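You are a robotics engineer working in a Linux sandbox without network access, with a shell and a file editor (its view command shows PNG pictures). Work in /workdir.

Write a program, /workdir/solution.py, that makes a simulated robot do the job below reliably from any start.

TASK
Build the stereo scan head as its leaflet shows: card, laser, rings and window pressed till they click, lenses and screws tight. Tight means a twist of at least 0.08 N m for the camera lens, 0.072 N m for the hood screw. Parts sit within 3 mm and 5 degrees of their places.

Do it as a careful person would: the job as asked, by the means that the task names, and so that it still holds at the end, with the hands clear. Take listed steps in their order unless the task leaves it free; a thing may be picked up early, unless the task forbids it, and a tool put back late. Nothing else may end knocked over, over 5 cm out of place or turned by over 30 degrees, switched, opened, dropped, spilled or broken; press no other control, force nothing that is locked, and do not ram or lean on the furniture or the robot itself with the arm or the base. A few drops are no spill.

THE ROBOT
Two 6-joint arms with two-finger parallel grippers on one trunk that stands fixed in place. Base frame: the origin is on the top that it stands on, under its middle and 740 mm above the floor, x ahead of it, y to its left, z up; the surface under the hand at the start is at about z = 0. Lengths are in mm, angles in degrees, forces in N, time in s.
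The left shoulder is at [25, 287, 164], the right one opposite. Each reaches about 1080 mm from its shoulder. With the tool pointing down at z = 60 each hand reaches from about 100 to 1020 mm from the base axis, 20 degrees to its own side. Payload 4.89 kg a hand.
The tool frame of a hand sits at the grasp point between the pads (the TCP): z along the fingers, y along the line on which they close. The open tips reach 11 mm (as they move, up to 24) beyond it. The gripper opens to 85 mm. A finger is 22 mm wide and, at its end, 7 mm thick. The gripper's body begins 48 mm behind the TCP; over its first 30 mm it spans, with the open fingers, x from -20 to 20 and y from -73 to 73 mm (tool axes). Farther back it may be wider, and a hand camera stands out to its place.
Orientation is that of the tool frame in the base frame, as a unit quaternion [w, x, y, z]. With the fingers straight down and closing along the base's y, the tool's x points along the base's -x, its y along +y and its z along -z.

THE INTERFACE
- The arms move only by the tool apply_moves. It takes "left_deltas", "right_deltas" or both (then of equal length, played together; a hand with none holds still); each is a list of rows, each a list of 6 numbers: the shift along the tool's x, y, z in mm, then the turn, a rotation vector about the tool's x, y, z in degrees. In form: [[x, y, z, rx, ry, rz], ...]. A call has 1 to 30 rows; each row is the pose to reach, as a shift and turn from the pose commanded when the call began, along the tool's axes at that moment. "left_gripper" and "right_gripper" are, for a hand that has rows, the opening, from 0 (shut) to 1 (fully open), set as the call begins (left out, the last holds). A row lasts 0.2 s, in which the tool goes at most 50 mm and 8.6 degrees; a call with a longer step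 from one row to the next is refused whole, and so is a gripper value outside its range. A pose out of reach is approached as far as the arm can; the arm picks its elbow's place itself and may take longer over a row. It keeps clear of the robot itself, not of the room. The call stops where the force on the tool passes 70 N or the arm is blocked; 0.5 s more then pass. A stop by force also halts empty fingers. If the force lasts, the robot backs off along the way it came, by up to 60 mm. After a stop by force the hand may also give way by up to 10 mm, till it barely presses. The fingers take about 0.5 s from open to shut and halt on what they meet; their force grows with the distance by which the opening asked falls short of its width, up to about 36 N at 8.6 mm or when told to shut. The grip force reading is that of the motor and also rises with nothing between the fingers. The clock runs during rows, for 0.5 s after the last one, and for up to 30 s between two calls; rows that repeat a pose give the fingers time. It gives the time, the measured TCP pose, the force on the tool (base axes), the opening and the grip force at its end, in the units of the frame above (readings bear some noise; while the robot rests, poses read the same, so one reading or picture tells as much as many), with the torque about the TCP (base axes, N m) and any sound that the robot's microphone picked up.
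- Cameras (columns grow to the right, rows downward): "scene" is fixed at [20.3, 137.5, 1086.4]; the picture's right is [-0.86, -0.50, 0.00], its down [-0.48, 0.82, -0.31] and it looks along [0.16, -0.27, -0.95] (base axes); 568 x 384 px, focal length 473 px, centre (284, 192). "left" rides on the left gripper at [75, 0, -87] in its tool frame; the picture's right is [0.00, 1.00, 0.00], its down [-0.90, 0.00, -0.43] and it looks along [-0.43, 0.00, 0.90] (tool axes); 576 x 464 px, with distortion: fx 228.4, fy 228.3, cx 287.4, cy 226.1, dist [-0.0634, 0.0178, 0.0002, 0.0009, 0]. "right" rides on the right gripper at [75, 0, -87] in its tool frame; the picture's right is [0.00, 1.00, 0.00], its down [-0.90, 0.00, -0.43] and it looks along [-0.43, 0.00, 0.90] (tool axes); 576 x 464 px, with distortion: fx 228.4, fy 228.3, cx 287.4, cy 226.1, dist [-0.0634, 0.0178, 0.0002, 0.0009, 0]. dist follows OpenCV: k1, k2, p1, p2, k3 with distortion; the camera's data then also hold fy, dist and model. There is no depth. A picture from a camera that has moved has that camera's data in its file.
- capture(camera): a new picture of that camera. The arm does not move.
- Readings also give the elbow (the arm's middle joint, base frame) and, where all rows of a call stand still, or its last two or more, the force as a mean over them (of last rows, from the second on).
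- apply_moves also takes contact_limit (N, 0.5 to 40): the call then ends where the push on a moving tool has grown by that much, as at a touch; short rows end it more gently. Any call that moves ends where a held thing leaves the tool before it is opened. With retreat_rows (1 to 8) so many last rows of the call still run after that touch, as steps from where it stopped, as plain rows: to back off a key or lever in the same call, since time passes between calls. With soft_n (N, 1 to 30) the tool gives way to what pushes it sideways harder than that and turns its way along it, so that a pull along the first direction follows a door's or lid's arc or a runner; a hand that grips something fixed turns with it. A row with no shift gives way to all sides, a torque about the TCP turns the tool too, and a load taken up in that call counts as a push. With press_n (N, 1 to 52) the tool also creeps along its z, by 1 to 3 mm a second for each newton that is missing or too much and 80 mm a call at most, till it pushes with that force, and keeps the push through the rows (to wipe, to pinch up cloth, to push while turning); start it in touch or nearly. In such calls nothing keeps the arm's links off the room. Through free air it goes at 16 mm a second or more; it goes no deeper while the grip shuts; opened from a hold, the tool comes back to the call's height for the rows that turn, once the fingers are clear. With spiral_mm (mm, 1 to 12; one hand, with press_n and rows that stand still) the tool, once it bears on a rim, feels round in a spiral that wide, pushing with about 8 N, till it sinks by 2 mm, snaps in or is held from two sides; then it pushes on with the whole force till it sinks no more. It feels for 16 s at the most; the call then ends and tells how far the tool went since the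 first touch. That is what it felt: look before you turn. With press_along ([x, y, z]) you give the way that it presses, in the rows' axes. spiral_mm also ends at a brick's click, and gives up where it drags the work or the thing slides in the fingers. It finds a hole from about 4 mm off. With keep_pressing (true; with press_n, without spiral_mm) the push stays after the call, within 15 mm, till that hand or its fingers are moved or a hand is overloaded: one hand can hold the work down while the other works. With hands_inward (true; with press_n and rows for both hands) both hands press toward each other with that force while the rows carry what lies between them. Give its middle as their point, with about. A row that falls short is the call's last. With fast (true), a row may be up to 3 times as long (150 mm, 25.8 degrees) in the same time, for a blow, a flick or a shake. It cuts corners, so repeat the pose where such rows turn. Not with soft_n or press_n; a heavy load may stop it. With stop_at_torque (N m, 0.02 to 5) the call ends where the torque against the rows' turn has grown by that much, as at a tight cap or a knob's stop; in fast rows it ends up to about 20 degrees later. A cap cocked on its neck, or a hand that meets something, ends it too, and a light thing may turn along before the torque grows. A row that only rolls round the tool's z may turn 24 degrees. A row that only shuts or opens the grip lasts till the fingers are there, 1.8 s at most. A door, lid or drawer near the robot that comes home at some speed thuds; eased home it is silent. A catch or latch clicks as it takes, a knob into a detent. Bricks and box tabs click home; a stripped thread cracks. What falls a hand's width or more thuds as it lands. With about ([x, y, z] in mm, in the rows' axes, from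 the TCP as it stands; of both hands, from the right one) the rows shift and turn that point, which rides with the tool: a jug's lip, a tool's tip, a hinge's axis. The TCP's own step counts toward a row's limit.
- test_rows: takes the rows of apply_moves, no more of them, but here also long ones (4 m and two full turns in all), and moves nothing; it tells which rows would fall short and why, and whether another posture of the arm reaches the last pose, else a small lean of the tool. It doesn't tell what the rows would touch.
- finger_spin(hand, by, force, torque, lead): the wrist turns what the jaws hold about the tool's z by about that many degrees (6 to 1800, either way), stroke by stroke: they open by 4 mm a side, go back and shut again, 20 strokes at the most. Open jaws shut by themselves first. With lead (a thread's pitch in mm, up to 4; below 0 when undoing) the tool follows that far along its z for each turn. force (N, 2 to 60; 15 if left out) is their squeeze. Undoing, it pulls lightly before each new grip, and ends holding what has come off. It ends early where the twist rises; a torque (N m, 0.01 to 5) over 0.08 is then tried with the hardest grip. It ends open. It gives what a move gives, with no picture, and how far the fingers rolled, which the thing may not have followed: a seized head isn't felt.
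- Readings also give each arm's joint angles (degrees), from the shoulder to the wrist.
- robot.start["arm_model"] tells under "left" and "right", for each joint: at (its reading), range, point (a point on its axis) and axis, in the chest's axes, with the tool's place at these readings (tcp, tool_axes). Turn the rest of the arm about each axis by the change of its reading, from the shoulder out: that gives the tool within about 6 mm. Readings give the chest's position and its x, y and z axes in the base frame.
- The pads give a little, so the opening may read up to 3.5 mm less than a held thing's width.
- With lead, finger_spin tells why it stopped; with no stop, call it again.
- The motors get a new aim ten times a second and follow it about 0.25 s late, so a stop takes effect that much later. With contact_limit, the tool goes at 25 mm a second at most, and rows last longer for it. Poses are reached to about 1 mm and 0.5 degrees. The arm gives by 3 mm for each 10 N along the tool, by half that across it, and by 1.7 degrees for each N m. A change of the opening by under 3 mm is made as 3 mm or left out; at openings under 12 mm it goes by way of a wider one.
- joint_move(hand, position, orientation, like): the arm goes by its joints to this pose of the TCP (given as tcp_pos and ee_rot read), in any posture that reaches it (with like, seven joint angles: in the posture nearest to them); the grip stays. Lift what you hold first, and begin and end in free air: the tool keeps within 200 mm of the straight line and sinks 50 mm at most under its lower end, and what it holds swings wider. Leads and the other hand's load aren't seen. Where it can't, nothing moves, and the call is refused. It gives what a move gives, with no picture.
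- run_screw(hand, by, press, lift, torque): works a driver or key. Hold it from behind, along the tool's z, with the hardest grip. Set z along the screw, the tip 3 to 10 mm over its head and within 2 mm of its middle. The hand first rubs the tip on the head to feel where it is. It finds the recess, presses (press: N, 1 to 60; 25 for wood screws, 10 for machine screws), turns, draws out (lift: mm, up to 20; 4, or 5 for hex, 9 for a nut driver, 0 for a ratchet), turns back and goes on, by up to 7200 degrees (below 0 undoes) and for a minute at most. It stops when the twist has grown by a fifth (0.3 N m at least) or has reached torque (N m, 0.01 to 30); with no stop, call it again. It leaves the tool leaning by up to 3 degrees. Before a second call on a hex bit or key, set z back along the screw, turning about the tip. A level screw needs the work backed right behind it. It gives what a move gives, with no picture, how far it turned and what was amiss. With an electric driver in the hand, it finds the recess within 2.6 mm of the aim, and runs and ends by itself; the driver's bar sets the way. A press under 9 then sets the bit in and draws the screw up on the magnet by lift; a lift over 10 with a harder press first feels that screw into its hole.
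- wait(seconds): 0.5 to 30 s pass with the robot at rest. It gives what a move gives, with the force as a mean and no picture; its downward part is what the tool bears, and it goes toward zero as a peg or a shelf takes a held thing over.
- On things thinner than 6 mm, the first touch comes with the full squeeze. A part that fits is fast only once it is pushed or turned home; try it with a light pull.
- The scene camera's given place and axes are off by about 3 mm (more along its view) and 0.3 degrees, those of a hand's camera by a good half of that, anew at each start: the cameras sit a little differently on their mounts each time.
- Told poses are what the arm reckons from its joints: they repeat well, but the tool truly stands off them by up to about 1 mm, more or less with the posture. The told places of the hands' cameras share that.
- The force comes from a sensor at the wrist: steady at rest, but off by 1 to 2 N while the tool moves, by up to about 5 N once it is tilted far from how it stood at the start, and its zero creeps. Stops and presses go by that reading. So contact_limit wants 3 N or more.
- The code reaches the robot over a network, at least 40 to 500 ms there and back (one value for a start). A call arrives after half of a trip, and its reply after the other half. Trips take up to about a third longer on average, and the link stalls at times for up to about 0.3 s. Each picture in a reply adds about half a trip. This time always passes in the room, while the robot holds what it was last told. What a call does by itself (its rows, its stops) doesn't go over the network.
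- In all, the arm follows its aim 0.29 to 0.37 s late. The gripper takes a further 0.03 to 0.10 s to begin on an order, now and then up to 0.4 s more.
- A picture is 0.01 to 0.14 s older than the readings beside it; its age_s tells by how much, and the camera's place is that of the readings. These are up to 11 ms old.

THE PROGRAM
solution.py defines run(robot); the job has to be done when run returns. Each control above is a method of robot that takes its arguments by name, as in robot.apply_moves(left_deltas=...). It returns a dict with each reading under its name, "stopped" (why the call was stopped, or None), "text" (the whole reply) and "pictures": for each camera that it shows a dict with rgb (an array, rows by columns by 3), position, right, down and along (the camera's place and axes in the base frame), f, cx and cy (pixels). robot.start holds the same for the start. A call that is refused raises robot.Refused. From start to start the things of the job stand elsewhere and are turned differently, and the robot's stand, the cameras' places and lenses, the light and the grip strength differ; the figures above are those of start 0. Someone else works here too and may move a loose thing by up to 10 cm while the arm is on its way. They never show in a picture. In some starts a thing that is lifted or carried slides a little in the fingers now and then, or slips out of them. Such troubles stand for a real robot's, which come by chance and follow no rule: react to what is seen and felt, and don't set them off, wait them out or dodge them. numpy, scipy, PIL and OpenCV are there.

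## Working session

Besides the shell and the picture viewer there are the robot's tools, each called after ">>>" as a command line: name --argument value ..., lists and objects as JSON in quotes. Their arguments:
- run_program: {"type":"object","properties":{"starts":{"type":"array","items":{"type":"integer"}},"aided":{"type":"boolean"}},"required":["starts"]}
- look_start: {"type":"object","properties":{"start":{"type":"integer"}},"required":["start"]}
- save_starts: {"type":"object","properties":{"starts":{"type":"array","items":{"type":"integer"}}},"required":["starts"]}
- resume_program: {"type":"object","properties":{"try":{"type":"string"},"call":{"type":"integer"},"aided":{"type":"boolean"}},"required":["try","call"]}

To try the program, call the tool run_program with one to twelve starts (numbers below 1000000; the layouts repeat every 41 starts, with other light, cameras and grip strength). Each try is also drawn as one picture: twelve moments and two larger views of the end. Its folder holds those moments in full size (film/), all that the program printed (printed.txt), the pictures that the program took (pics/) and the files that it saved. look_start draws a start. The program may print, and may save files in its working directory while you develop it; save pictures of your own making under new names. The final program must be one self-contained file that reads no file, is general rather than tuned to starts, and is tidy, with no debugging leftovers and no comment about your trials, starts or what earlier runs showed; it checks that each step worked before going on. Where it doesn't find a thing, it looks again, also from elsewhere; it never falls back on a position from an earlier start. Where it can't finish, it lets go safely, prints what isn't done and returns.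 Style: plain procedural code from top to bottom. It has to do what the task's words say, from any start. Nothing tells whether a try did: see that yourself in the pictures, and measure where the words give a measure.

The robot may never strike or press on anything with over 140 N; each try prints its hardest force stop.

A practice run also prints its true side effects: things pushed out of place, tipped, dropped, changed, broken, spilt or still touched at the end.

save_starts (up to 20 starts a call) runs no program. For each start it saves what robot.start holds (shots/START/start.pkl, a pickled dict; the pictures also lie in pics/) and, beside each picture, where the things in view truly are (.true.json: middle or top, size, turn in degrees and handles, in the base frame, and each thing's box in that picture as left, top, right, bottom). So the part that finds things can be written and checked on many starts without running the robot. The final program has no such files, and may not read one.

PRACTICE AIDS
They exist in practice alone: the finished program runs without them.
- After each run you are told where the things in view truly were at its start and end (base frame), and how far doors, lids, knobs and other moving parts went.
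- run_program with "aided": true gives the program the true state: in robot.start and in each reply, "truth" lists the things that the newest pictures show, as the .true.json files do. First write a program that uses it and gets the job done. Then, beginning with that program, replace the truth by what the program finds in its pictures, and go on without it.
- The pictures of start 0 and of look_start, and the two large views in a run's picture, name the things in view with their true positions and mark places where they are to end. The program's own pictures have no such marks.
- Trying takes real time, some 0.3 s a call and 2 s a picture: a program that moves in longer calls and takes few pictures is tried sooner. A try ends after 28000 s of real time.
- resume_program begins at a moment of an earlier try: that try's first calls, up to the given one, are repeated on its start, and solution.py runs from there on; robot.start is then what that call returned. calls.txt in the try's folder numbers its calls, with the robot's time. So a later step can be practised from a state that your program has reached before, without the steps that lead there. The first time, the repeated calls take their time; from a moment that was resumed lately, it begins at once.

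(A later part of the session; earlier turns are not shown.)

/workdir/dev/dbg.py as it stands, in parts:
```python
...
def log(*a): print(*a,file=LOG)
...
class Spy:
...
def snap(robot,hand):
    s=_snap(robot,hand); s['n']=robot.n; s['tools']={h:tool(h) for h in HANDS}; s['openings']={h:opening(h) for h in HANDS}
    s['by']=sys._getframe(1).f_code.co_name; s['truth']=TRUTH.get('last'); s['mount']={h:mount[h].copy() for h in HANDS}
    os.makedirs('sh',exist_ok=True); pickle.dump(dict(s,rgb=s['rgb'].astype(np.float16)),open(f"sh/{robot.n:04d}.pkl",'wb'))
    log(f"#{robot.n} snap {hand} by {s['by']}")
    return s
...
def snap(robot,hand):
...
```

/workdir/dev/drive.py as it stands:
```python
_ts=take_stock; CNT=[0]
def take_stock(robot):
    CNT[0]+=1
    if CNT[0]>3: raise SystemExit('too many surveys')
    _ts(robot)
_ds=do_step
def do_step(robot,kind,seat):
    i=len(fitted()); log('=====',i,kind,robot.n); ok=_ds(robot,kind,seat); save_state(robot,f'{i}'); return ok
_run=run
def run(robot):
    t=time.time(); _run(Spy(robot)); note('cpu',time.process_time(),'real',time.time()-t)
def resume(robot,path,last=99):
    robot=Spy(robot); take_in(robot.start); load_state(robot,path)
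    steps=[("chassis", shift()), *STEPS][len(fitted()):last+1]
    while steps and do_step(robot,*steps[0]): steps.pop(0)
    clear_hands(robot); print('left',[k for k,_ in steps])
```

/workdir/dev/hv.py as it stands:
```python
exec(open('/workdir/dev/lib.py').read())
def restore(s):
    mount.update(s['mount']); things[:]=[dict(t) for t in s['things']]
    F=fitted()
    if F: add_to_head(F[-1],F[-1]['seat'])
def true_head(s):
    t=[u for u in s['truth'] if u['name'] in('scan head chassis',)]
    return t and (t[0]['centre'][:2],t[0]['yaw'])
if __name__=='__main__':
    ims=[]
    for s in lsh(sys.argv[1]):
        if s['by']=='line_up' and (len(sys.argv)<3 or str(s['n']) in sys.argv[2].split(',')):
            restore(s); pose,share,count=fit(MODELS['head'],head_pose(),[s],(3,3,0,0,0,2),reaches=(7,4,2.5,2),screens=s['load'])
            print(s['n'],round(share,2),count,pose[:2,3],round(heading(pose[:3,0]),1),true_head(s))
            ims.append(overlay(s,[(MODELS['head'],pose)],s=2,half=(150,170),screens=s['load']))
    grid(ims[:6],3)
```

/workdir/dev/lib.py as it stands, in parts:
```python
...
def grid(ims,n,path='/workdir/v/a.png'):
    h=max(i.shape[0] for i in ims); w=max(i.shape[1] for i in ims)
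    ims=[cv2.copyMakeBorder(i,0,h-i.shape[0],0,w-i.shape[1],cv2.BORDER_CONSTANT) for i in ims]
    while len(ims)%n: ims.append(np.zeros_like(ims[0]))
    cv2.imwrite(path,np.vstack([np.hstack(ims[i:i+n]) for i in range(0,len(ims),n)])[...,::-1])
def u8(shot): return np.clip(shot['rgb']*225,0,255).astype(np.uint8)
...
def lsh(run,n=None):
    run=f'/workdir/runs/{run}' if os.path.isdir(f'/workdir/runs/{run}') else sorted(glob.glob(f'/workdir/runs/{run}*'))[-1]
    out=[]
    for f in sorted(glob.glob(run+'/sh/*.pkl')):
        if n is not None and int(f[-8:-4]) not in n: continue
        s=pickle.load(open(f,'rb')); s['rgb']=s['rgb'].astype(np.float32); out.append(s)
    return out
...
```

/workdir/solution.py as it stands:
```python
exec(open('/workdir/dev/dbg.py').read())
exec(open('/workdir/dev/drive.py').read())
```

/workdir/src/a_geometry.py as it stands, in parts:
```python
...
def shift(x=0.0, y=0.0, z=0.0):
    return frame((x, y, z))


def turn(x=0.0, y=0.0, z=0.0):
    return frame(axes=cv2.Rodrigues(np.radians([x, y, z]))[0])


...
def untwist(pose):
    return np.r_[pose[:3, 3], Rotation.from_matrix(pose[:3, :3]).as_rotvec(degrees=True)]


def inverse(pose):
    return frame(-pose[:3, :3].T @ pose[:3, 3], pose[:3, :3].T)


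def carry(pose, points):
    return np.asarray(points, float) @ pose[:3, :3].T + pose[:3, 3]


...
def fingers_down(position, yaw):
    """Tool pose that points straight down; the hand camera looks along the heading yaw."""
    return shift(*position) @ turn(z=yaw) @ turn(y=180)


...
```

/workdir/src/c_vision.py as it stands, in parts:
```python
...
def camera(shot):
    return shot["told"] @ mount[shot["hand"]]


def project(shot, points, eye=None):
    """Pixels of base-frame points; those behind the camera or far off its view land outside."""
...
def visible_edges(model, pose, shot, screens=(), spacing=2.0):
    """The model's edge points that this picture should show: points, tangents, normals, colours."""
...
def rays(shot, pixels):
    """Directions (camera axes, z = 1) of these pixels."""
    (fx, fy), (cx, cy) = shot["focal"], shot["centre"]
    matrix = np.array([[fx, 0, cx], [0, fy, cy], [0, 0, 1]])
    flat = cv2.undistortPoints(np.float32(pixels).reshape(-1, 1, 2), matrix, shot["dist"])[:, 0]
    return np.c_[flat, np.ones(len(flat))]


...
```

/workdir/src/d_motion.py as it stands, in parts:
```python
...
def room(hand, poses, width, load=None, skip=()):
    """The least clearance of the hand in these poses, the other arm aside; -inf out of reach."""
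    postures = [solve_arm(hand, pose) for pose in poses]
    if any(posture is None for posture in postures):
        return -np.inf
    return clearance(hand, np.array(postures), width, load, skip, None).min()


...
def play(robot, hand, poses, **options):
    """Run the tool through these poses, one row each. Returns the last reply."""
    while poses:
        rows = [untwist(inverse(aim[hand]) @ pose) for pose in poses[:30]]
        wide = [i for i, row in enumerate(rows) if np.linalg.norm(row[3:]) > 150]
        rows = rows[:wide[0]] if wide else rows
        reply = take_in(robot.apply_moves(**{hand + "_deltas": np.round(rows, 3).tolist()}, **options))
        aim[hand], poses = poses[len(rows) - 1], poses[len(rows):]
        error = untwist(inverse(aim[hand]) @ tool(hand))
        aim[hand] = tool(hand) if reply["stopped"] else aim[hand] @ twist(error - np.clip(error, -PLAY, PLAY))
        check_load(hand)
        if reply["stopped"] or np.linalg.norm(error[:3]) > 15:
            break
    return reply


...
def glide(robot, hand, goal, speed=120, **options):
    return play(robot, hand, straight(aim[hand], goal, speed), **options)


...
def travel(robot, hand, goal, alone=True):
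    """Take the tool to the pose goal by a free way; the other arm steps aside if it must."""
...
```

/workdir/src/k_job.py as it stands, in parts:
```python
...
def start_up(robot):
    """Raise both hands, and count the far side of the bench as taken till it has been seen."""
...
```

>>> run_program --starts '[0,1,2]' --aided true

```text
start 0: the program ran to its end; ended at 645 s after 332 calls; force stops 4, the hardest at 78 N; side effects: none; picture: runs/028_start0/film.png
truly, at the start (base frame, mm): scan head chassis middle [253.0, -59.0, 23.0], turned -92.0 degrees; copper heat sink middle [153.0, -127.0, 17.0], turned 129.0 degrees; camera module middle [16.0, 81.0, 18.0], turned 173.0 degrees; camera module middle [361.0, 216.0, 18.0], turned 138.0 degrees; scan head hood middle [353.0, -50.0, 25.0], turned -90.0 degrees; circuit card middle [379.0, -276.0, 22.0], turned -68.0 degrees; laser module middle [428.0, -174.0, 10.0], turned 91.0 degrees; camera lens middle [139.0, 86.0, 13.0], turned 40.0 degrees; camera lens middle [103.0, -49.0, 13.0], turned -162.0 degrees; lamp ring middle [302.0, 146.0, 6.0], turned -112.0 degrees; lamp ring middle [544.0, 219.0, 6.0], turned -63.0 degrees; laser window middle [156.0, -209.0, 8.0], turned -72.0 degrees; scan head leaflet middle [589.0, -84.0, 133.0], turned -94.0 degrees; target tower middle [335.0, 272.0, 52.0], turned -90.0 degrees; cross screwdriver middle [429.0, -19.0, 15.0], turned -96.0 degrees; target tower middle [335.0, 328.0, 52.0], turned -90.0 degrees
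truly, at the end (base frame, mm): scan head chassis middle [253.0, -59.0, 23.0], turned -92.0 degrees; camera module middle [256.0, 9.0, 24.0], turned 178.0 degrees; camera module middle [251.0, -127.0, 24.0], turned 88.0 degrees; scan head hood middle [253.0, -59.0, 31.0], turned -93.0 degrees; camera lens middle [139.0, 86.0, 13.0], turned 40.0 degrees; camera lens middle [103.0, -49.0, 13.0], turned -162.0 degrees; hood screw middle [25.0, -265.0, 3.0], turned 40.0 degrees; lamp ring middle [302.0, 146.0, 6.0], turned -112.0 degrees; hood screw middle [170.0, -66.0, 3.0], turned -143.0 degrees; lamp ring middle [544.0, 219.0, 6.0], turned -63.0 degrees; laser window middle [156.0, -209.0, 8.0], turned -72.0 degrees; set-up leaflet middle [592.0, 520.0, 133.0], turned -90.0 degrees; target tower middle [335.0, 328.0, 52.0], turned -90.0 degrees
chassis: done
card: done
sink: done
laser: done
module: done
module: done
hood: done
the left hand missed the screw; trying again
the left hand missed the screw; trying again
the left hand missed the screw; trying again
the left hand missed the screw; trying again
the left hand missed the screw; trying again
there is no room to take the screw; trying again
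there is no room to take the screw; trying again
there is no room to take the screw; trying again
there is no room to take the screw; trying again
there is no room to take the screw; trying again
there is no room to take the screw; trying again
there is no room to take the screw; trying again
there is no room to take the screw; trying again
there is no room to take the screw; trying again
there is no room to take the screw; trying again
there is no room to take the screw; trying again
there is no room to take the screw; trying again
there is no room to take the screw; trying again
there is no room to take the screw; trying again
there is no room to take the screw; trying again
there is no room to take the screw; trying again
there is no room to take the screw; trying again
there is no room to take the screw; trying again
not done: screw, screw, lens, lens, ring, ring, window

start 1: the program ran to its end; ended at 1173 s after 620 calls; force stops 4, the hardest at 78 N; side effects: none; picture: runs/028_start1/film.png
truly, at the start (base frame, mm): scan head chassis middle [188.0, -75.0, 23.0], turned 174.0 degrees; copper heat sink middle [241.0, 10.0, 17.0], turned -95.0 degrees; camera module middle [105.0, 110.0, 18.0], turned 29.0 degrees; camera module middle [87.0, 192.0, 18.0], turned 111.0 degrees; scan head hood middle [360.0, -63.0, 25.0], turned -92.0 degrees; circuit card middle [362.0, -271.0, 22.0], turned -59.0 degrees; laser module middle [509.0, -312.0, 10.0], turned 177.0 degrees; camera lens middle [237.0, 102.0, 13.0], turned 133.0 degrees; camera lens middle [149.0, 38.0, 13.0], turned 108.0 degrees; hood screw middle [425.0, -171.0, 3.0], turned -144.0 degrees; lamp ring middle [417.0, 130.0, 6.0], turned 180.0 degrees; lamp ring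 middle [339.0, 198.0, 6.0], turned 19.0 degrees; laser window middle [188.0, -210.0, 8.0], turned -94.0 degrees; scan head leaflet middle [592.0, -56.0, 133.0], turned -91.0 degrees; cross screwdriver middle [448.0, -26.0, 15.0], turned -86.0 degrees; target tower middle [335.0, 272.0, 52.0], turned -90.0 degrees
truly, at the end (base frame, mm): scan head chassis middle [180.0, -80.0, 23.0], turned -157.0 degrees; camera module middle [243.0, -54.0, 24.0], turned 23.0 degrees; scan head hood middle [180.0, -80.0, 31.0], turned -157.0 degrees; laser module middle [160.0, -85.0, 27.0], turned -30.0 degrees; camera lens middle [237.0, 102.0, 13.0], turned 133.0 degrees; camera lens middle [149.0, 38.0, 13.0], turned 108.0 degrees; lamp ring middle [417.0, 130.0, 6.0], turned 180.0 degrees; hood screw middle [158.0, -325.0, 3.0], turned -153.0 degrees; lamp ring middle [339.0, 198.0, 6.0], turned 19.0 degrees; laser window middle [188.0, -210.0, 8.0], turned -94.0 degrees; set-up leaflet middle [591.0, 520.0, 133.0], turned -90.0 degrees
the chassis slipped out of the right hand; trying again
chassis: done
card: done
sink: done
laser: done
module: done
the left hand finds no free way; trying again
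module: done
hood: done
screw: done
the left hand missed the screw; trying again
the left hand missed the screw; trying again
the left hand missed the screw; trying again
the left hand missed the screw; trying again
the left hand missed the screw; trying again
the left hand missed the screw; trying again
the left hand missed the screw; trying again
the left hand missed the screw; trying again
the left hand missed the screw; trying again
the left hand missed the screw; trying again
the left hand missed the screw; trying again
the left hand missed the screw; trying again
the left hand missed the screw; trying again
the left hand missed the screw; trying again
the left hand missed the screw; trying again
the left hand missed the screw; trying again
the left hand missed the screw; trying again
the left hand missed the screw; trying again
the left hand missed the screw; trying again
the left hand missed the screw; trying again
the left hand missed the screw; trying again
the left hand missed the screw; trying again
the left hand missed the screw; trying again
the left hand missed the screw; trying again
not done: screw, lens, lens, ring, ring, window

start 2: the program ran to its end; ended at 533 s after 306 calls; force stops 0; side effects: none; picture: runs/028_start2/film.png
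truly, at the start (base frame, mm): scan head chassis middle [274.0, -80.0, 23.0], turned -86.0 degrees; copper heat sink middle [189.0, -51.0, 17.0], turned 49.0 degrees; camera module middle [259.0, 144.0, 18.0], turned -13.0 degrees; camera module middle [204.0, 95.0, 18.0], turned -24.0 degrees; scan head hood middle [354.0, -79.0, 25.0], turned -90.0 degrees; circuit card middle [370.0, -302.0, 22.0], turned -61.0 degrees; laser module middle [222.0, -471.0, 10.0], turned -45.0 degrees; camera lens middle [459.0, 220.0, 13.0], turned 56.0 degrees; camera lens middle [166.0, -136.0, 13.0], turned -151.0 degrees; lamp ring middle [102.0, 196.0, 6.0], turned 74.0 degrees; lamp ring middle [355.0, 100.0, 6.0], turned -58.0 degrees; laser window middle [221.0, -252.0, 8.0], turned -77.0 degrees; scan head leaflet middle [596.0, -133.0, 133.0], turned -89.0 degrees; cross screwdriver middle [454.0, -78.0, 15.0], turned -88.0 degrees; turntable leaflet middle [517.0, -815.0, 133.0], turned -90.0 degrees; target tower middle [335.0, 222.0, 52.0], turned -90.0 degrees
truly, at the end (base frame, mm): scan head chassis middle [274.0, -80.0, 23.0], turned -86.0 degrees; copper heat sink middle [264.0, -59.0, 23.0], turned 94.0 degrees; camera module middle [259.0, 144.0, 18.0], turned -13.0 degrees; camera module middle [204.0, 95.0, 18.0], turned -24.0 degrees; scan head hood middle [354.0, -79.0, 25.0], turned -90.0 degrees; circuit card middle [291.0, -78.0, 24.0], turned -86.0 degrees; laser module middle [180.0, -360.0, 10.0], turned 104.0 degrees; camera lens middle [459.0, 220.0, 13.0], turned 56.0 degrees; camera lens middle [166.0, -136.0, 13.0], turned -151.0 degrees; lamp ring middle [102.0, 196.0, 6.0], turned 74.0 degrees; hood screw middle [247.0, -381.0, 3.0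], turned -172.0 degrees; lamp ring middle [355.0, 100.0, 6.0], turned -58.0 degrees; laser window middle [221.0, -252.0, 8.0], turned -77.0 degrees; set-up leaflet middle [592.0, 470.0, 133.0], turned -90.0 degrees
chassis: done
card: done
sink: done
the laser slipped out of the left hand; trying again
not done: laser, module, module, hood, screw, screw, lens, lens, ring, ring, window
```

```bash
cd /workdir; dev/sm 028_start0 "close|head|grasp|short|TRUE|passed" 130 | head -90
```

```text
===== 0 chassis 2
 > calibrated left chassis 0.95 [-0.63 1.77 -0.13 -0.12 -0.01 -0.08]
 > calibrated right chassis 0.95 [ 0.81 1.98 -4.47 -0.25 0.01 0.01]
===== 1 card 80
 > way card left 56.15 True 21.6 0.0
 > probe [0. 0.] [-0.54 0.33] 5.9 4.1
 > pressed 24 True 0.2
 > top -1.02
 > fitted card True -1.02
===== 2 sink 106
 > way sink left 13.76 False 41 0.0
 > ribs 0.0 0.16
 > way sink left 59.0 True 41 0.0
 > ribs 0.03 0.08
 > probe [0. 0.] [0.18 0.12] 0.2 0.2
 > top -0.82
 > fitted sink True -0.82
===== 3 laser 142
 > way laser left 31.15 False 36 0.0
 > SLID
 > handover [-0.23 -0.02 -0.57 -0.13 -0.26 -0.24]
 > probe [0. 0.] [-0.16 0.44] 7.26 5.36
 > pressed 24 True 0.26
 > top -0.62
 > fitted laser True -0.62
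===== 4 module 182
 > way module left 58.84 True 44.6 0.0
 > probe [0. 0.] [-0.34 0.21] 4.6 4.6
 > top -0.12
 > fitted module True -0.12
===== 5 module 206
 > way module right 6.72 False 44.6 40.0
 > way module right 59.29 True 44.6 0.0
 > probe [0. 0.] [ 0.1 -0.47] 0.3 0.3
 > top -0.42
 > fitted module True -0.42
===== 6 hood 247
 > way hood right 59.82 True 74 0.0
 > probe [0. 0.] [ 0.11 -0.02] 0.5 0.5
 > top -1.12
 > fitted hood True -1.12
===== 7 screw 281
 > way screw left 12.37 False 42.0 0.0
 > TROUBLE the left hand missed the screw
 > way screw left 12.95 False 42.0 0.0
 > TROUBLE the left hand missed the screw
 > way screw left 13.26 False 42.0 0.0
 > TROUBLE the left hand missed the screw
 > way screw left 13.13 False 42.0 0.0
 > TROUBLE the left hand missed the screw
 > way screw left 13.0 False 42.0 0.0
 > TROUBLE the left hand missed the screw
 > way screw left 13.14 False 42.0 0.0
 > TROUBLE there is no room to take the screw
 > TROUBLE there is no room to take the screw
 > TROUBLE there is no room to take the screw
 > TROUBLE there is no room to take the screw
 > TROUBLE there is no room to take the screw
 > TROUBLE there is no room to take the screw
 > TROUBLE there is no room to take the screw
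 > TROUBLE there is no room to take the screw
 > TROUBLE there is no room to take the screw
 > TROUBLE there is no room to take the screw
 > TROUBLE there is no room to take the screw
 > TROUBLE there is no room to take the screw
 > TROUBLE there is no room to take the screw
 > TROUBLE there is no room to take the screw
 > TROUBLE there is no room to take the screw
 > TROUBLE there is no room to take the screw
 > TROUBLE there is no room to take the screw
 > TROUBLE there is no room to take the screw
 > cpu 73.61 real 752.94
```

```bash
cd /workdir && for r in 025_start8 028_start0 028_start1 028_start2; do echo $r; ls -l --time-style=+%T runs/$r/state_* runs/$r/solution.py runs/$r/film.png | awk '{print $6,$7}' | sed 's/runs.*\///' | sort | tr '\n' ' '; echo; ls runs/$r/sh | head -1 | xargs -I{} stat -c %y runs/$r/sh/{}; grep "> cpu" runs/$r/log.txt; ls runs/$r/sh | wc -l; done; nproc; uptime; du -sh runs; df -h . | tail -1
```

```text
025_start8
00:00:00 film.png 22:43:56 solution.py 22:45:49 state_stock.pkl 22:49:48 state_0.pkl 22:50:35 state_1.pkl 22:58:18 state_2.pkl 22:59:01 state_3.pkl 23:01:01 state_4.pkl 23:04:04 state_5.pkl 23:13:26 state_6.pkl 23:26:21 state_7.pkl 23:29:28 state_8.pkl 23:32:43 state_9.pkl 23:33:22 state_10.pkl 23:34:02 state_11.pkl 23:34:48 state_12.pkl 
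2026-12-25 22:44:01.081098331 +0000
  > cpu 32.8
  > cpu 75.19
122
028_start0
00:00:00 film.png 00:01:43 state_0.pkl 00:02:23 state_1.pkl 00:03:28 state_2.pkl 00:04:59 state_3.pkl 00:05:49 state_4.pkl 00:07:15 state_5.pkl 00:09:10 state_6.pkl 00:10:59 state_7.pkl 23:58:50 solution.py 
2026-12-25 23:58:56.484581105 +0000
  > cpu 73.61 real 752.94
79
028_start1
00:00:00 film.png 00:02:38 state_0.pkl 00:03:48 state_1.pkl 00:04:27 state_2.pkl 00:06:31 state_3.pkl 00:07:20 state_4.pkl 00:08:32 state_5.pkl 00:09:59 state_6.pkl 00:19:39 state_7.pkl 00:23:18 state_8.pkl 23:58:49 solution.py 
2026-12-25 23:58:56.313087680 +0000
  > cpu 78.31 real 1483.16
109
028_start2
00:00:00 film.png 00:01:44 state_0.pkl 00:02:23 state_1.pkl 00:03:00 state_2.pkl 00:07:59 state_3.pkl 23:58:51 solution.py 
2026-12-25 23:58:58.455400802 +0000
  > cpu 50.05 real 555.8
69
2
 00:25:48 up  4:29,  0 users,  load average: 0.66, 0.33, 0.18
5.0G	runs
/dev/vda        252G  6.4G   75G   8% /
```

```bash
cd /workdir && grep "found" runs/028_start0/log.txt | cut -c1-100; dev/lg 028_start0 190 | awk '/===== 7/,0' | head -32; dev/lg 028_start0 250 | grep -i "STOP" | grep -v TOUCH | head
```

```text
  > found chassis 0.85 [253.82 -59.71   0.  ] [0. 0. 1.]
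  > found hood 0.8 [354.51 -50.21   0.  ] [0. 0. 1.]
  > found holder 0.91 [ 357.02 -284.87    0.  ] [0. 0. 1.]
  > found driver 0.81 [ 419.27 -120.05    3.69] [0.11 0.99 0.07]
  > found card 0.57 [ 379.79 -275.56    4.  ] [0. 0. 1.]
  > found module 0.8 [361.26 215.56   0.  ] [0. 0. 1.]
  > found module 0.77 [16.3  80.68  0.  ] [0. 0. 1.]
  > found laser 0.82 [ 427.68 -195.31   10.  ] [-0.02  1.    0.  ]
  > found window 0.85 [ 155.46 -210.05    0.  ] [0. 0. 1.]
  > found ring 0.77 [302.46 145.95   0.  ] [0. 0. 1.]
  > found ring 0.71 [545.03 219.15   0.  ] [0. 0. 1.]
  > found lens 0.91 [155.8   98.77  12.  ] [-0.76 -0.65  0.05]
  > found lens 0.81 [ 84.29 -56.1   12.  ] [0.95 0.31 0.05]
  > found sink 0.79 [ 152.34 -127.92    0.  ] [0. 0. 1.]
  > found screw 0.72 [  19.44 -253.59    1.77] [ 0.32 -0.94  0.12]
  > found screw 0.72 [173.83 -79.5    1.77] [-0.24  0.96  0.12]
===== 7 screw 281
  > way screw left 12.37 False 42.0 0.0
#282 537.5 {'left': 1, 'left_gripper': 0.49411764705882355} l:[429.2, 517.5, 465.0] F[-0.2, -0.6, -0.2] w42.0  | stops so far: 4, the hardest at 78 N 
#283 544.0 {'right': 28} r:[292.2, -847.6, 430.0] F[-0.3, -1.1, 0.0] w0.0 stops so far: 4, the hardest at 78 N 
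#284 547.9 {'right': 16} r:[-218.1, -737.1, 599.2] F[0.3, -0.8, -0.2] w0.0 stops so far: 4, the hardest at 78 N 
#285 555.0 {'left': 30} l:[218.1, -185.2, 206.0] F[0.6, 0.5, -0.2] w42.0 stops so far: 4, the hardest at 78 N 
#286 557.2 {'left': 7} l:[24.3, -267.6, 74.4] F[-0.4, 0.3, -0.1] w42.0 stops so far: 4, the hardest at 78 N 
#287 snap left by approach
  > close screw [0.73 0.39 0.63 0.57 0.12 0.12] 0.77 [ 0.02  2.56  0.16  2.41  0.   -0.3 ]
#288 558.8 {'left': 1} l:[26.1, -265.4, 66.9] F[-0.1, -0.2, 0.8] w42.0 stops so far: 4, the hardest at 78 N 
#289 560.6 {'left': 5, 'contact_limit': 5} l:[25.9, -265.5, 44.1] F[-0.2, 0.2, 0.6] w42.0 left hand out of reach, approached as far as the arm can: row 4 (row 4: the arm would meet the robot
  > short 20.07
#290 561.6 {'left': 1, 'left_gripper': 0.49411764705882355} l:[25.9, -265.6, 44.2] F[-0.2, 0.4, 0.4] w42.0  | stops so far: 4, the hardest at 78 N 
#291 563.0 {'left': 3} l:[25.9, -265.4, 74.6] F[-0.3, 0.0, -0.4] w42.0 stops so far: 4, the hardest at 78 N 
  > TROUBLE the left hand missed the screw
  > way screw left 12.95 False 42.0 0.0
#292 564.5 {'left': 1, 'left_gripper': 0.49411764705882355} l:[26.0, -265.4, 74.4] F[-0.1, 0.2, -0.4] w42.0  | stops so far: 4, the hardest at 78 N 
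#293 565.8 {'left': 3} l:[25.9, -265.3, 74.4] F[-0.4, 0.5, -0.2] w42.0 stops so far: 4, the hardest at 78 N 
#294 snap left by approach
  > close screw [0.58 0.36 0.57 0.43 0.12 0.11] 0.72 [-0.06  1.36 -0.45  2.79  0.   -0.34]
#295 567.3 {'left': 1} l:[26.7, -264.7, 66.2] F[-0.4, 0.6, -0.3] w42.0 stops so far: 4, the hardest at 78 N 
#296 569.2 {'left': 5, 'contact_limit': 5} l:[26.6, -265.0, 40.9] F[-0.3, 0.2, 0.4] w42.0 left hand out of reach, approached as far as the arm can: row 4 (row 4: the arm would meet the robot
  > short 16.87
#297 570.1 {'left': 1, 'left_gripper': 0.49411764705882355} l:[26.7, -265.0, 41.1] F[-0.1, 0.1, 0.5] w42.0  | stops so far: 4, the hardest at 78 N 
#298 571.5 {'left': 3} l:[26.7, -264.8, 74.7] F[-0.3, 0.2, -0.3] w42.0 stops so far: 4, the hardest at 78 N 
  > TROUBLE the left hand missed the screw
  > way screw left 13.26 False 42.0 0.0
#299 573.0 {'left': 1, 'left_gripper': 0.49411764705882355} l:[26.7, -264.8, 74.3] F[-0.3, 0.3, -0.4] w42.0  | stops so far: 4, the hardest at 78 N 
#300 574.3 {'left': 3} l:[26.7, -264.8, 74.2] F[0.2, 0.4, 0.3] w42.0 stops so far: 4, the hardest at 78 N 
#301 snap left by approach
  > close screw [0.61 0.39 0.58 0.34 0.13] 0.75 [ 0.01 -0.47  0.09  0.22  0.   -0.03]
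#302 575.8 {'left': 1} l:[25.7, -265.4, 65.3] F[-0.1, -0.1, 0.2] w42.0 stops so far: 4, the hardest at 78 N 
#208 384.9 {'left': 30} l:[649.4, 342.4, 325.6] F[0.0, 0.8, -0.3] w0.0 stops so far: 1, the hardest at 70 N | stopped in row 21 (left hand): the force on the tool passed its limit at 70 N (the readings are from after the stop); the commanded pose is 
#209 392.5 {'right': 30} r:[144.9, 112.2, 419.4] F[0.4, -1.4, -0.7] w44.5 right hand out of reach, approached as far as the arm can: row 22 (row 22: the arm would meet the other arm; short by 35.0 mm and 4.0 degrees) | stops so far: 1, the hardest at
#210 393.4 {'right': 2} r:[144.9, 112.3, 420.3] F[0.3, -1.5, -0.2] w44.5 right hand out of reach, approached as far as the arm can: row 1 (row 1: the arm would meet the other arm; short by 14.0 mm and 0.0 degrees) | stops so far: 1, the hardest at 70
#211 397.9 {'left': 30} l:[364.0, 856.1, 458.6] F[0.2, 0.3, -0.1] w0.0 stops so far: 2, the hardest at 78 N | stopped in row 19 (left hand): the force on the tool passed its limit at 78 N (the readings are from after the stop); the commanded pose is 
#212 401.1 {'right': 12} r:[20.0, 122.2, 77.2] F[4.1, -2.0, -1.3] w44.5 stops so far: 2, the hardest at 78 N 
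#214 402.6 {'right': 1} r:[20.3, 117.1, 72.0] F[4.2, -2.4, -1.2] w44.5 stops so far: 2, the hardest at 78 N 
#215 404.8 {'right': 5, 'contact_limit': 5} r:[17.1, 93.0, 42.8] F[3.9, -2.2, -1.0] w44.5 stops so far: 2, the hardest at 78 N 
#216 406.4 {'right': 4, 'contact_limit': 3} r:[16.1, 90.0, 39.5] F[3.6, -2.8, -0.9] w44.5 stops so far: 2, the hardest at 78 N 
#217 407.6 {'right': 1, 'right_gripper': 0.0} r:[16.1, 90.0, 39.2] F[3.6, -3.0, -0.5] w29.2  | stops so far: 2, the hardest at 78 N 
#218 409.3 {'right': 5} r:[21.2, 122.0, 77.4] F[4.1, -2.4, -2.2] w29.2 stops so far: 2, the hardest at 78 N 
```

```bash
cd /workdir && cat > dev/show.py <<'EOF'
"""show.py RUN n1,n2,.. [scale] : snaps with believed things overlaid"""
exec(open('/workdir/dev/hv.py').read().split("if __name__")[0])
ims=[]; sc=float(sys.argv[3]) if len(sys.argv)>3 else 1
for s in lsh(sys.argv[1],[int(x) for x in sys.argv[2].split(',')]):
    restore(s); im=cv2.resize(u8(s)[:380],None,fx=sc,fy=sc,interpolation=cv2.INTER_CUBIC)
    for t in things:
        if len(sys.argv)>4 and t['kind'] not in sys.argv[4]: continue
        e=visible_edges(MODELS[t['kind']],t['pose'],s,spacing=3)
        for p in (project(s,carry(t['pose'],e[:,:3])) if len(e) else []): cv2.circle(im,tuple((((p+0.5)*sc-0.5)*16).astype(int)),10,(255,0,255),-1,cv2.LINE_AA,4)
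    cv2.putText(im,f"{s['n']} {s['hand']} {s['by']}",(5,18),0,0.55,(255,0,0),2); ims.append(im)
grid(ims,min(len(ims),2 if sc>=1 else 3))
EOF
ls runs/028_start0/sh | tail -9 | tr '\n' ' '
```

```text
0287.pkl 0294.pkl 0301.pkl 0308.pkl 0315.pkl 0322.pkl 0325.pkl 0327.pkl 0329.pkl 
```

```bash
cd /workdir && for r in 028_start0 028_start1; do echo $r; sed 's/left_mean force[^|]*| right_mean force: \[[^]]*\]//; s/apply_moves //; s/_deltas//; s/stops so far: [0-9]*, the hardest at [0-9]* N//' runs/$r/log.txt | grep -B1 -E "passed its limit|blocked|out of reach" | cut -c1-290 | grep -v "^--" | awk 'NR<=22' | sed 's/(the readings are.*//; s/out of reach, approached as far as the arm can//'; done
```

```text
028_start0
#207 379.9 {'right': 1, 'right_gripper': 0.5247058823529412} r:[429.9, -514.1, 468.3] F[0.4, -0.1, 0.1] w44.5  
#208 384.9 {'left': 30} l:[649.4, 342.4, 325.6] F[0.0, 0.8, -0.3] w0.0  | stopped in row 21 (left hand): the force on the tool passed its limit at 70 N 
#209 392.5 {'right': 30} r:[144.9, 112.2, 419.4] F[0.4, -1.4, -0.7] w44.5 right hand : row 22 (row 22: the arm would meet the other arm; short by 35.0 mm and 4.0 degrees) |  
#210 393.4 {'right': 2} r:[144.9, 112.3, 420.3] F[0.3, -1.5, -0.2] w44.5 right hand : row 1 (row 1: the arm would meet the other arm; short by 14.0 mm and 0.0 degrees) |  
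#211 397.9 {'left': 30} l:[364.0, 856.1, 458.6] F[0.2, 0.3, -0.1] w0.0  | stopped in row 19 (left hand): the force on the tool passed its limit at 78 N 
  > grasp module [0.68 0.65 0.14 0.09 0.04 0.44 0.45] 39 [-0.1   0.04  0.08  0.01 -0.5   0.02]
#220 411.1 {'left': 19} l:[346.6, 857.1, 464.2] F[0.1, -0.2, -0.5] w0.0  | stopped in row 4 (left hand): the force on the tool passed its limit at 72 N 
#226 424.6 {'right': 1, 'right_gripper': 0.5247058823529412} r:[224.9, 172.4, 77.5] F[4.5, -2.0, -0.3] w46.0  |  
#227 425.9 {'left': 19} l:[323.1, 859.6, 471.3] F[-0.4, 0.1, -0.4] w0.0  | stopped in row 4 (left hand): the force on the tool passed its limit at 72 N 
#288 558.8 {'left': 1} l:[26.1, -265.4, 66.9] F[-0.1, -0.2, 0.8] w42.0  
#289 560.6 {'left': 5, 'contact_limit': 5} l:[25.9, -265.5, 44.1] F[-0.2, 0.2, 0.6] w42.0 left hand : row 4 (row 4: the arm would meet the robot's body; short by 8.0 mm and 0.0 degrees) |  
#295 567.3 {'left': 1} l:[26.7, -264.7, 66.2] F[-0.4, 0.6, -0.3] w42.0  
#296 569.2 {'left': 5, 'contact_limit': 5} l:[26.6, -265.0, 40.9] F[-0.3, 0.2, 0.4] w42.0 left hand : row 4 (row 4: the arm would meet the robot's body; short by 4.0 mm and 0.0 degrees) |  
#302 575.8 {'left': 1} l:[25.7, -265.4, 65.3] F[-0.1, -0.1, 0.2] w42.0  
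#303 577.6 {'left': 5, 'contact_limit': 5} l:[25.9, -265.3, 40.9] F[-0.4, 0.0, 0.0] w42.0 left hand : row 4 (row 4: the arm would meet the robot's body; short by 5.0 mm and 0.0 degrees) |  
#309 584.4 {'left': 1} l:[26.4, -264.6, 66.0] F[-0.3, 0.0, -0.3] w42.0  
#310 586.2 {'left': 5, 'contact_limit': 5} l:[26.4, -264.9, 41.0] F[0.0, 0.1, 1.1] w42.0 left hand : row 4 (row 4: the arm would meet the robot's body; short by 5.0 mm and 0.0 degrees) |  
#316 593.1 {'left': 1} l:[26.4, -264.7, 66.4] F[0.0, 0.0, 0.5] w42.0  
#317 595.2 {'left': 5, 'contact_limit': 5} l:[25.6, -264.9, 39.3] F[-0.4, 0.2, 0.2] w42.0 left hand : row 5 (row 5: the arm would meet the robot's body; short by 10.0 mm and 0.0 degrees) |  
028_start1
#256 445.1 {'left': 1, 'left_gripper': 0.5247058823529412} l:[-218.8, 737.3, 600.8] F[0.6, 0.1, -0.3] w45.2  
#257 447.2 {'left': 30} l:[-65.5, 844.2, 547.1] F[0.4, -0.5, 0.0] w45.2  | stopped in row 8 (left hand): the force on the tool passed its limit at 70 N 
#258 448.2 {'left': 2} l:[-65.9, 844.1, 576.7] F[0.7, -0.4, -0.2] w45.2  
#259 449.4 {'left': 30} l:[-40.7, 849.4, 571.5] F[-1.2, -3.4, 0.4] w45.2  | stopped in row 4 (left hand): the force on the tool passed its limit at 70 N 
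#260 450.5 {'left': 2} l:[-40.8, 848.8, 599.9] F[1.1, -5.1, -3.3] w44.8  
#261 451.7 {'left': 30} l:[-19.6, 852.7, 596.5] F[-0.6, -2.7, -0.2] w45.2  | stopped in row 3 (left hand): the force on the tool passed its limit at 70 N 
#263 453.9 {'left': 1, 'left_gripper': 0.5247058823529412} l:[-19.2, 852.4, 625.8] F[1.3, -0.8, -0.4] w45.2  |  
#264 455.3 {'left': 30} l:[38.9, 859.3, 611.1] F[-0.3, -1.7, -0.5] w45.2  | stopped in row 5 (left hand): the force on the tool passed its limit at 78 N 
#453 970.0 {'left': 1} l:[158.3, -317.2, 65.7] F[1.0, -0.5, 1.0] w20.9  
#454 971.8 {'left': 5, 'contact_limit': 5} l:[159.0, -325.9, 40.9] F[1.2, -0.7, 0.8] w20.9 left hand : row 4 (row 4: the arm would meet the robot's body; short by 4.0 mm and 0.0 degrees) |  
#460 977.7 {'left': 1} l:[158.9, -317.2, 66.4] F[0.2, -0.8, 0.9] w20.9  
#461 979.7 {'left': 5, 'contact_limit': 5} l:[158.8, -326.2, 42.1] F[1.0, -0.6, 0.2] w20.9 left hand : row 5 (row 5: the arm would meet the robot's body; short by 10.0 mm and 0.0 degrees) |  
#467 985.6 {'left': 1} l:[158.1, -317.4, 66.0] F[1.1, -0.9, 0.8] w20.9  
#468 987.4 {'left': 5, 'contact_limit': 5} l:[158.8, -325.8, 41.6] F[0.9, -0.9, 0.8] w20.9 left hand : row 4 (row 4: the arm would meet the robot's body; short by 4.0 mm and 0.0 degrees) |  
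#474 993.3 {'left': 1} l:[158.1, -317.5, 66.1] F[0.7, -0.9, 0.6] w20.9  
#475 995.2 {'left': 5, 'contact_limit': 5} l:[158.5, -327.1, 40.1] F[1.2, -0.6, 0.5] w20.9 left hand : row 5 (row 5: the arm would meet the robot's body; short by 9.0 mm and 0.0 degrees) |  
#481 1001.4 {'left': 1} l:[157.9, -316.4, 66.0] F[1.4, -0.6, 0.7] w20.9  
#482 1003.1 {'left': 5, 'contact_limit': 5} l:[159.1, -325.2, 43.2] F[0.8, -0.7, 0.7] w20.9 left hand : row 4 (row 4: the arm would meet the robot's body; short by 5.0 mm and 0.0 degrees) |  
#488 1009.2 {'left': 1} l:[158.4, -317.1, 65.9] F[1.1, -1.0, 0.4] w20.9  
#489 1011.2 {'left': 5, 'contact_limit': 5} l:[158.8, -326.1, 41.0] F[0.9, -0.8, 0.9] w20.9 left hand : row 5 (row 5: the arm would meet the robot's body; short by 10.0 mm and 0.0 degrees) |  
#495 1017.3 {'left': 1} l:[157.8, -316.4, 66.6] F[1.1, -0.8, 0.4] w20.9  
#496 1019.2 {'left': 5, 'contact_limit': 5} l:[158.6, -326.5, 40.7] F[1.1, -0.1, 0.6] w20.9 left hand : row 5 (row 5: the arm would meet the robot's body; short by 9.0 mm and 0.0 degrees) |  
```

View /workdir/runs/028_start0/film.png

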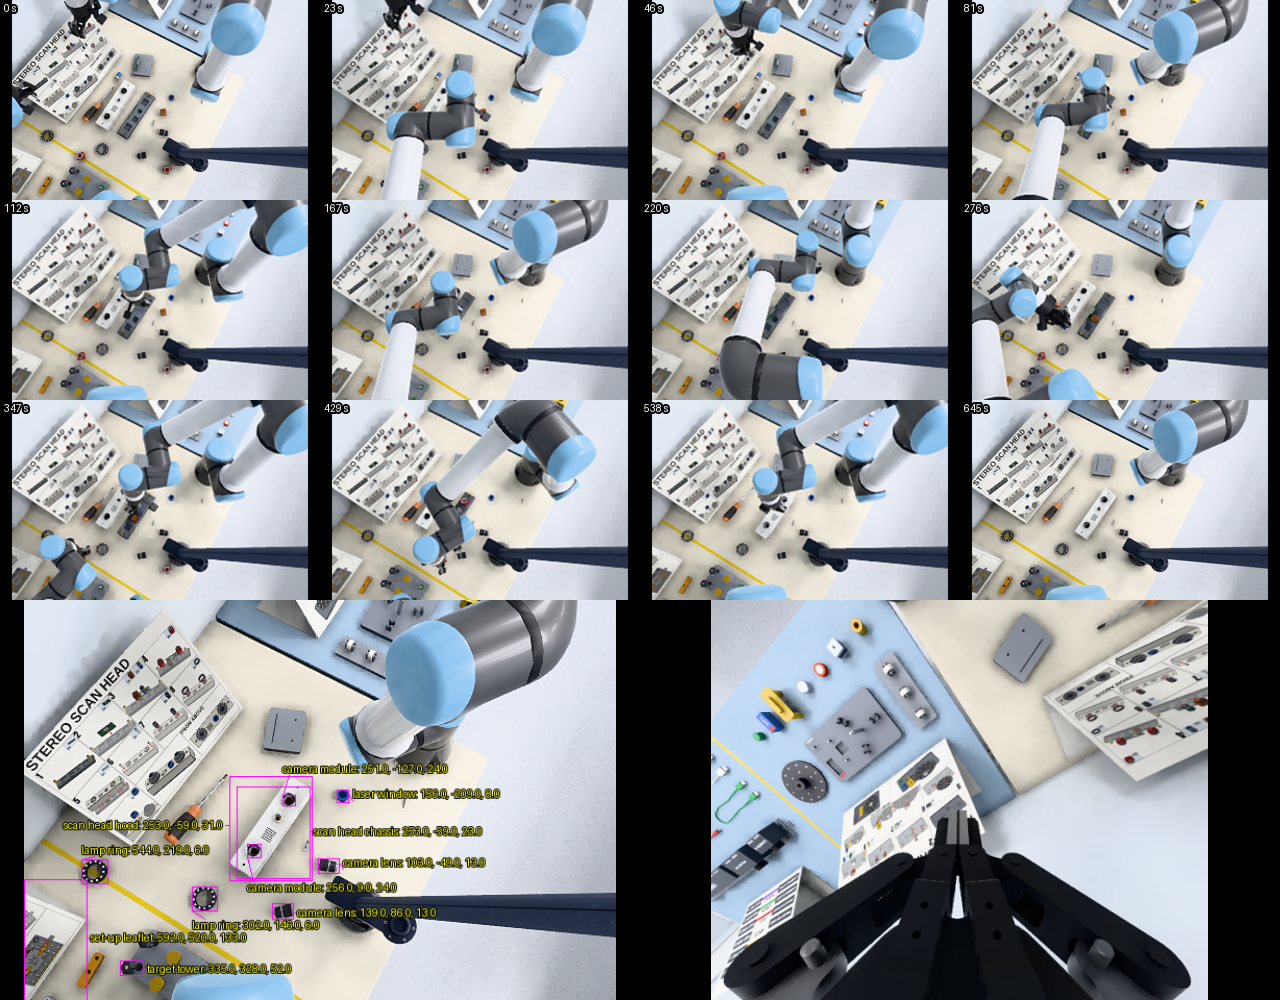

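```bash
cd /workdir && cat > solution.py <<'EOF'
exec(open('/workdir/dev/dbg.py').read())
def ok(robot,hand,poses):
    rows=[untwist(inverse(aim[hand])@p) for p in poses]
    r=robot.r.test_rows(**{hand+'_deltas':np.round(rows,2).tolist()}); return r['text']
def run(robot):
    robot=Spy(robot); start_up(robot)
    for hand,yaws in (('left',(0,45,90)),('right',(0,-45,-90))):
        for yaw in yaws:
            y=250 if hand=='left' else -250
            T=fingers_down((400,y,500),yaw)@turn(y=-90)
            for lean in (-95,-80,-65):
                T=fingers_down((400,y,480),yaw)@turn(y=lean)
                if room(hand,[T],85)>10: break
            try:
                travel(robot,hand,T); s=snap(robot,hand); glide(robot,hand,T@shift(y=60)); snap(robot,hand)
            except Trouble as e: log(e)
        travel(robot,hand,fingers_down((400,y*1.6,400),0))
    travel(robot,'left',fingers_down((300,-200,200),0),alone=False)
    log(ok(robot,'left',[fingers_down((158,-326,100),0),fingers_down((158,-326,20),0)]))
EOF
```

```text
(no output)
```

>>> run_program --starts '[0]'

```text
start 0: the program ran to its end; ended at 61 s after 35 calls; force stops 0; side effects: none; picture: runs/029_start0/film.png
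truly, at the start (base frame, mm): scan head chassis middle [253.0, -59.0, 23.0], turned -92.0 degrees; copper heat sink middle [153.0, -127.0, 17.0], turned 129.0 degrees; camera module middle [16.0, 81.0, 18.0], turned 173.0 degrees; camera module middle [361.0, 216.0, 18.0], turned 138.0 degrees; scan head hood middle [353.0, -50.0, 25.0], turned -90.0 degrees; circuit card middle [379.0, -276.0, 22.0], turned -68.0 degrees; laser module middle [428.0, -174.0, 10.0], turned 91.0 degrees; camera lens middle [139.0, 86.0, 13.0], turned 40.0 degrees; camera lens middle [103.0, -49.0, 13.0], turned -162.0 degrees; lamp ring middle [302.0, 146.0, 6.0], turned -112.0 degrees; lamp ring middle [544.0, 219.0, 6.0], turned -63.0 degrees; laser window middle [156.0, -209.0, 8.0], turned -72.0 degrees; scan head leaflet middle [589.0, -84.0, 133.0], turned -94.0 degrees; target tower middle [335.0, 272.0, 52.0], turned -90.0 degrees; cross screwdriver middle [429.0, -19.0, 15.0], turned -96.0 degrees; target tower middle [335.0, 328.0, 52.0], turned -90.0 degrees
truly, at the end (base frame, mm): scan head chassis middle [253.0, -59.0, 23.0], turned -92.0 degrees; copper heat sink middle [153.0, -127.0, 17.0], turned 129.0 degrees; camera module middle [16.0, 81.0, 18.0], turned 173.0 degrees; camera module middle [361.0, 216.0, 18.0], turned 138.0 degrees; scan head hood middle [353.0, -50.0, 25.0], turned -90.0 degrees; circuit card middle [379.0, -276.0, 22.0], turned -68.0 degrees; laser module middle [428.0, -174.0, 10.0], turned 91.0 degrees; camera lens middle [139.0, 86.0, 13.0], turned 40.0 degrees; camera lens middle [103.0, -49.0, 13.0], turned -162.0 degrees; lamp ring middle [302.0, 146.0, 6.0], turned -112.0 degrees; hood screw middle [170.0, -66.0, 3.0], turned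 -143.0 degrees; lamp ring middle [544.0, 219.0, 6.0], turned -63.0 degrees; laser window middle [156.0, -209.0, 8.0], turned -72.0 degrees; card and screw holder middle [358.0, -284.0, 8.0], turned -68.0 degrees; cross screwdriver middle [429.0, -19.0, 15.0], turned -96.0 degrees; scan head leaflet middle [589.0, -84.0, 133.0], turned -94.0 degrees
```

```bash
cd /workdir && tail -8 runs/029_start0/log.txt | cut -c1-400; python - <<'EOF'
exec(open('/workdir/dev/lib.py').read())
S=lsh('029')
grid([cv2.resize(u8(s)[:400],None,fx=0.8,fy=0.8) for s in S[::2]],3)
for s in S[::2]: print(s['n'],s['hand'],camera(s)[:3,3],camera(s)[:3,2])
EOF
```

```text
the right hand finds no free way
#29 49.1 apply_moves {'right_deltas': 10} r:[399.8, -250.0, 480.0] F[7.0, -2.2, -3.4] w85.2  
#30 snap right by run
#31 50.7 apply_moves {'right_deltas': 3} r:[460.1, -250.5, 480.0] F[6.8, -2.8, -3.2] w85.2  
#32 snap right by run
#33 56.0 apply_moves {'right_deltas': 21} r:[399.8, -400.8, 399.8] F[0.1, -0.3, 0.5] w85.2  
#34 60.7 apply_moves {'left_deltas': 20} l:[301.3, -198.8, 198.4] F[0.9, 0.6, -0.2] w85.2  
left hand would fall short: row 1, 2 (row 1: the arm would meet the other arm; short by 132.0 mm and 0.0 degrees; no clear posture reaches the last pose from here)
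4 left [320.1 249.8 397.8] [ 0.86 -0.    0.51]
14 left [401.  139.2 448.8] [0.   1.   0.01]
19 right [ 318.8 -250.2  396.8] [ 0.86 -0.    0.51]
30 right [ 399.8 -139.7  448.1] [-0.01 -1.    0.01]
```

View /workdir/v/a.png

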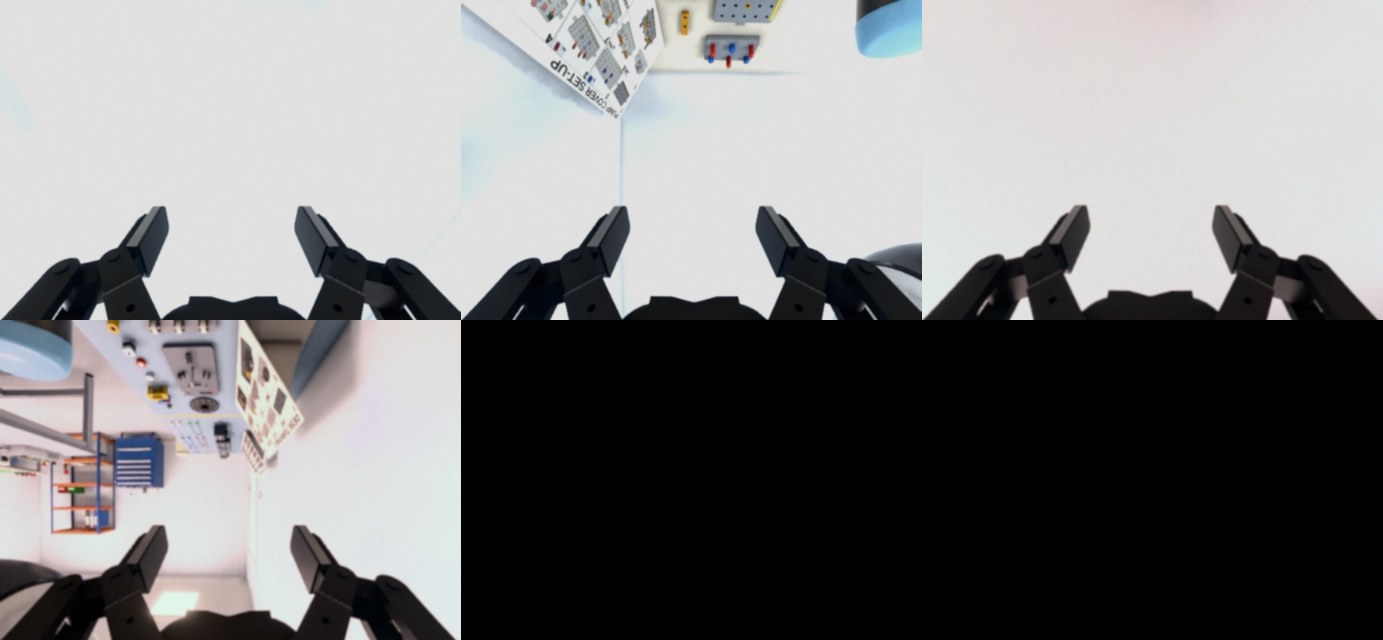

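```bash
cd /workdir && python - <<'EOF'
exec(open('/workdir/dev/lib.py').read())
S={s['n']:s for s in lsh('029')}
L=[]
for n in sorted(S)[2:4]:
    s=S[n]; g=s['rgb'].sum(2)
    for row in (180,230):
        band=g[row-10:row+10].mean(0); d=band-cv2.blur(band[None],(15,1))[0]
        c=100+np.argmin(d[100:300]); r=camera(s)[:3,:3]@rays(s,np.array([[c,row]]))[0]; print(n,row,c,camera(s)[:3,3],r)
    L.append((camera(s)[:2,3],r[:2]))
A=np.c_[L[0][1],-L[1][1]]; t=np.linalg.solve(A,L[1][0]-L[0][0]); print('corner',L[0][0]+t[0]*L[0][1])
s=S[14]; r=camera(s)[:3,:3]@rays(s,np.array([[300,90]]))[0]; print('bench edge',camera(s)[:3,3]-r*camera(s)[2,3]/r[2])
for k in range(20):
    seen={}
    for c in ['scene','left','right']:
        for t in json.load(open(f'/workdir/shots/{k}/pics/000_{c}.true.json'))['things']:
            if any(w in t['name'] for w in('leaflet','tower')): seen[t['name'][:9]+str(int(t['centre'][1]))]=(t['name'][:9],[int(v) for v in t['centre'][:2]],int(t['yaw']))
    print(k,*sorted(seen.values()))
EOF
```

```text
14 180 200 [401.  139.2 448.8] [ 0.39  1.   -0.19]
14 230 200 [401.  139.2 448.8] [0.39 1.   0.03]
16 180 183 [340.9 139.3 448.2] [ 0.47  1.   -0.19]
16 230 183 [340.9 139.3 448.2] [0.47 1.   0.03]
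corner [699.21 908.04]
bench edge [362.36 894.27   0.  ]
0 ('scan head', [589, -84], -94) ('target to', [335, 272], -90) ('target to', [335, 328], -90)
1 ('scan head', [592, -56], -91) ('target to', [335, 272], -90)
2 ('scan head', [596, -133], -89) ('target to', [335, 222], -90) ('turntable', [517, -815], -90)
3 ('scan head', [587, -52], -90) ('target to', [335, 272], -90)
4 ('scan head', [574, -53], -91) ('set-up le', [592, 520], -90)
5 ('scan head', [580, 43], -89) ('target to', [335, 272], -90)
6 ('scan head', [581, -93], -94) ('target to', [335, 272], -90) ('turntable', [517, -765], -90)
7 ('scan head', [596, -77], -89) ('target to', [335, 272], -90) ('target to', [335, 328], -90)
8 ('scan head', [642, -100], -90)
9 ('scan head', [591, -33], -89) ('target to', [335, 272], -90) ('target to', [335, 328], -90)
10 ('scan head', [638, -42], -90)
11 ('scan head', [647, -112], -89)
12 ('scan head', [591, 1], -89) ('set-up le', [591, 520], -90)
13 ('scan head', [632, -223], -92)
14 ('scan head', [635, -133], -88)
15 ('scan head', [591, -42], -89)
16 ('scan head', [588, -20], -88) ('target to', [335, 272], -90) ('target to', [335, 328], -90)
17 ('scan head', [642, -150], -90) ('target to', [385, 172], -90)
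18 ('scan head', [644, -62], -89)
19 ('scan head', [648, -108], -91)
```

```bash
cd /workdir && python - <<'EOF'
exec(open('/workdir/dev/lib.py').read())
for k in range(20):
    st=pickle.load(open(f'/workdir/shots/{k}/start.pkl','rb')); p=st['pictures']['scene']
    R=np.array([p['right'],p['down'],p['along']]); ys=np.arange(-700,400,2.); xs=np.arange(150,480,4.)
    X=np.stack(np.broadcast_arrays(xs[:,None],ys[None],0.),-1); c=(X-p['position'])@R.T
    uv=(c[...,:2]/c[...,2:]*p['f']+(p['cx'],p['cy'])).astype(np.float32)
    im=cv2.remap(p['rgb'].astype(np.float32),uv[...,0],uv[...,1],cv2.INTER_LINEAR)
    yel=((im[...,0]+im[...,1])/2-im[...,2])/(im.sum(2)+30)*3
    m=np.percentile(yel,70,axis=0); print(k,ys[m.argmax()],round(m.max(),2),end=' | ')
EOF
```

```text
0 226.0 1.1 | 1 228.0 0.98 | 2 172.0 0.91 | 3 220.0 1.0 | 4 220.0 0.86 | 5 220.0 1.05 | 6 224.0 1.06 | 7 216.0 0.89 | 8 174.0 0.98 | 9 222.0 1.02 | 10 176.0 0.97 | 11 170.0 1.08 | 12 220.0 0.99 | 13 176.0 0.99 | 14 170.0 1.04 | 15 220.0 0.93 | 16 220.0 1.09 | 17 120.0 0.95 | 18 172.0 1.03 | 19 174.0 0.97 | 
```

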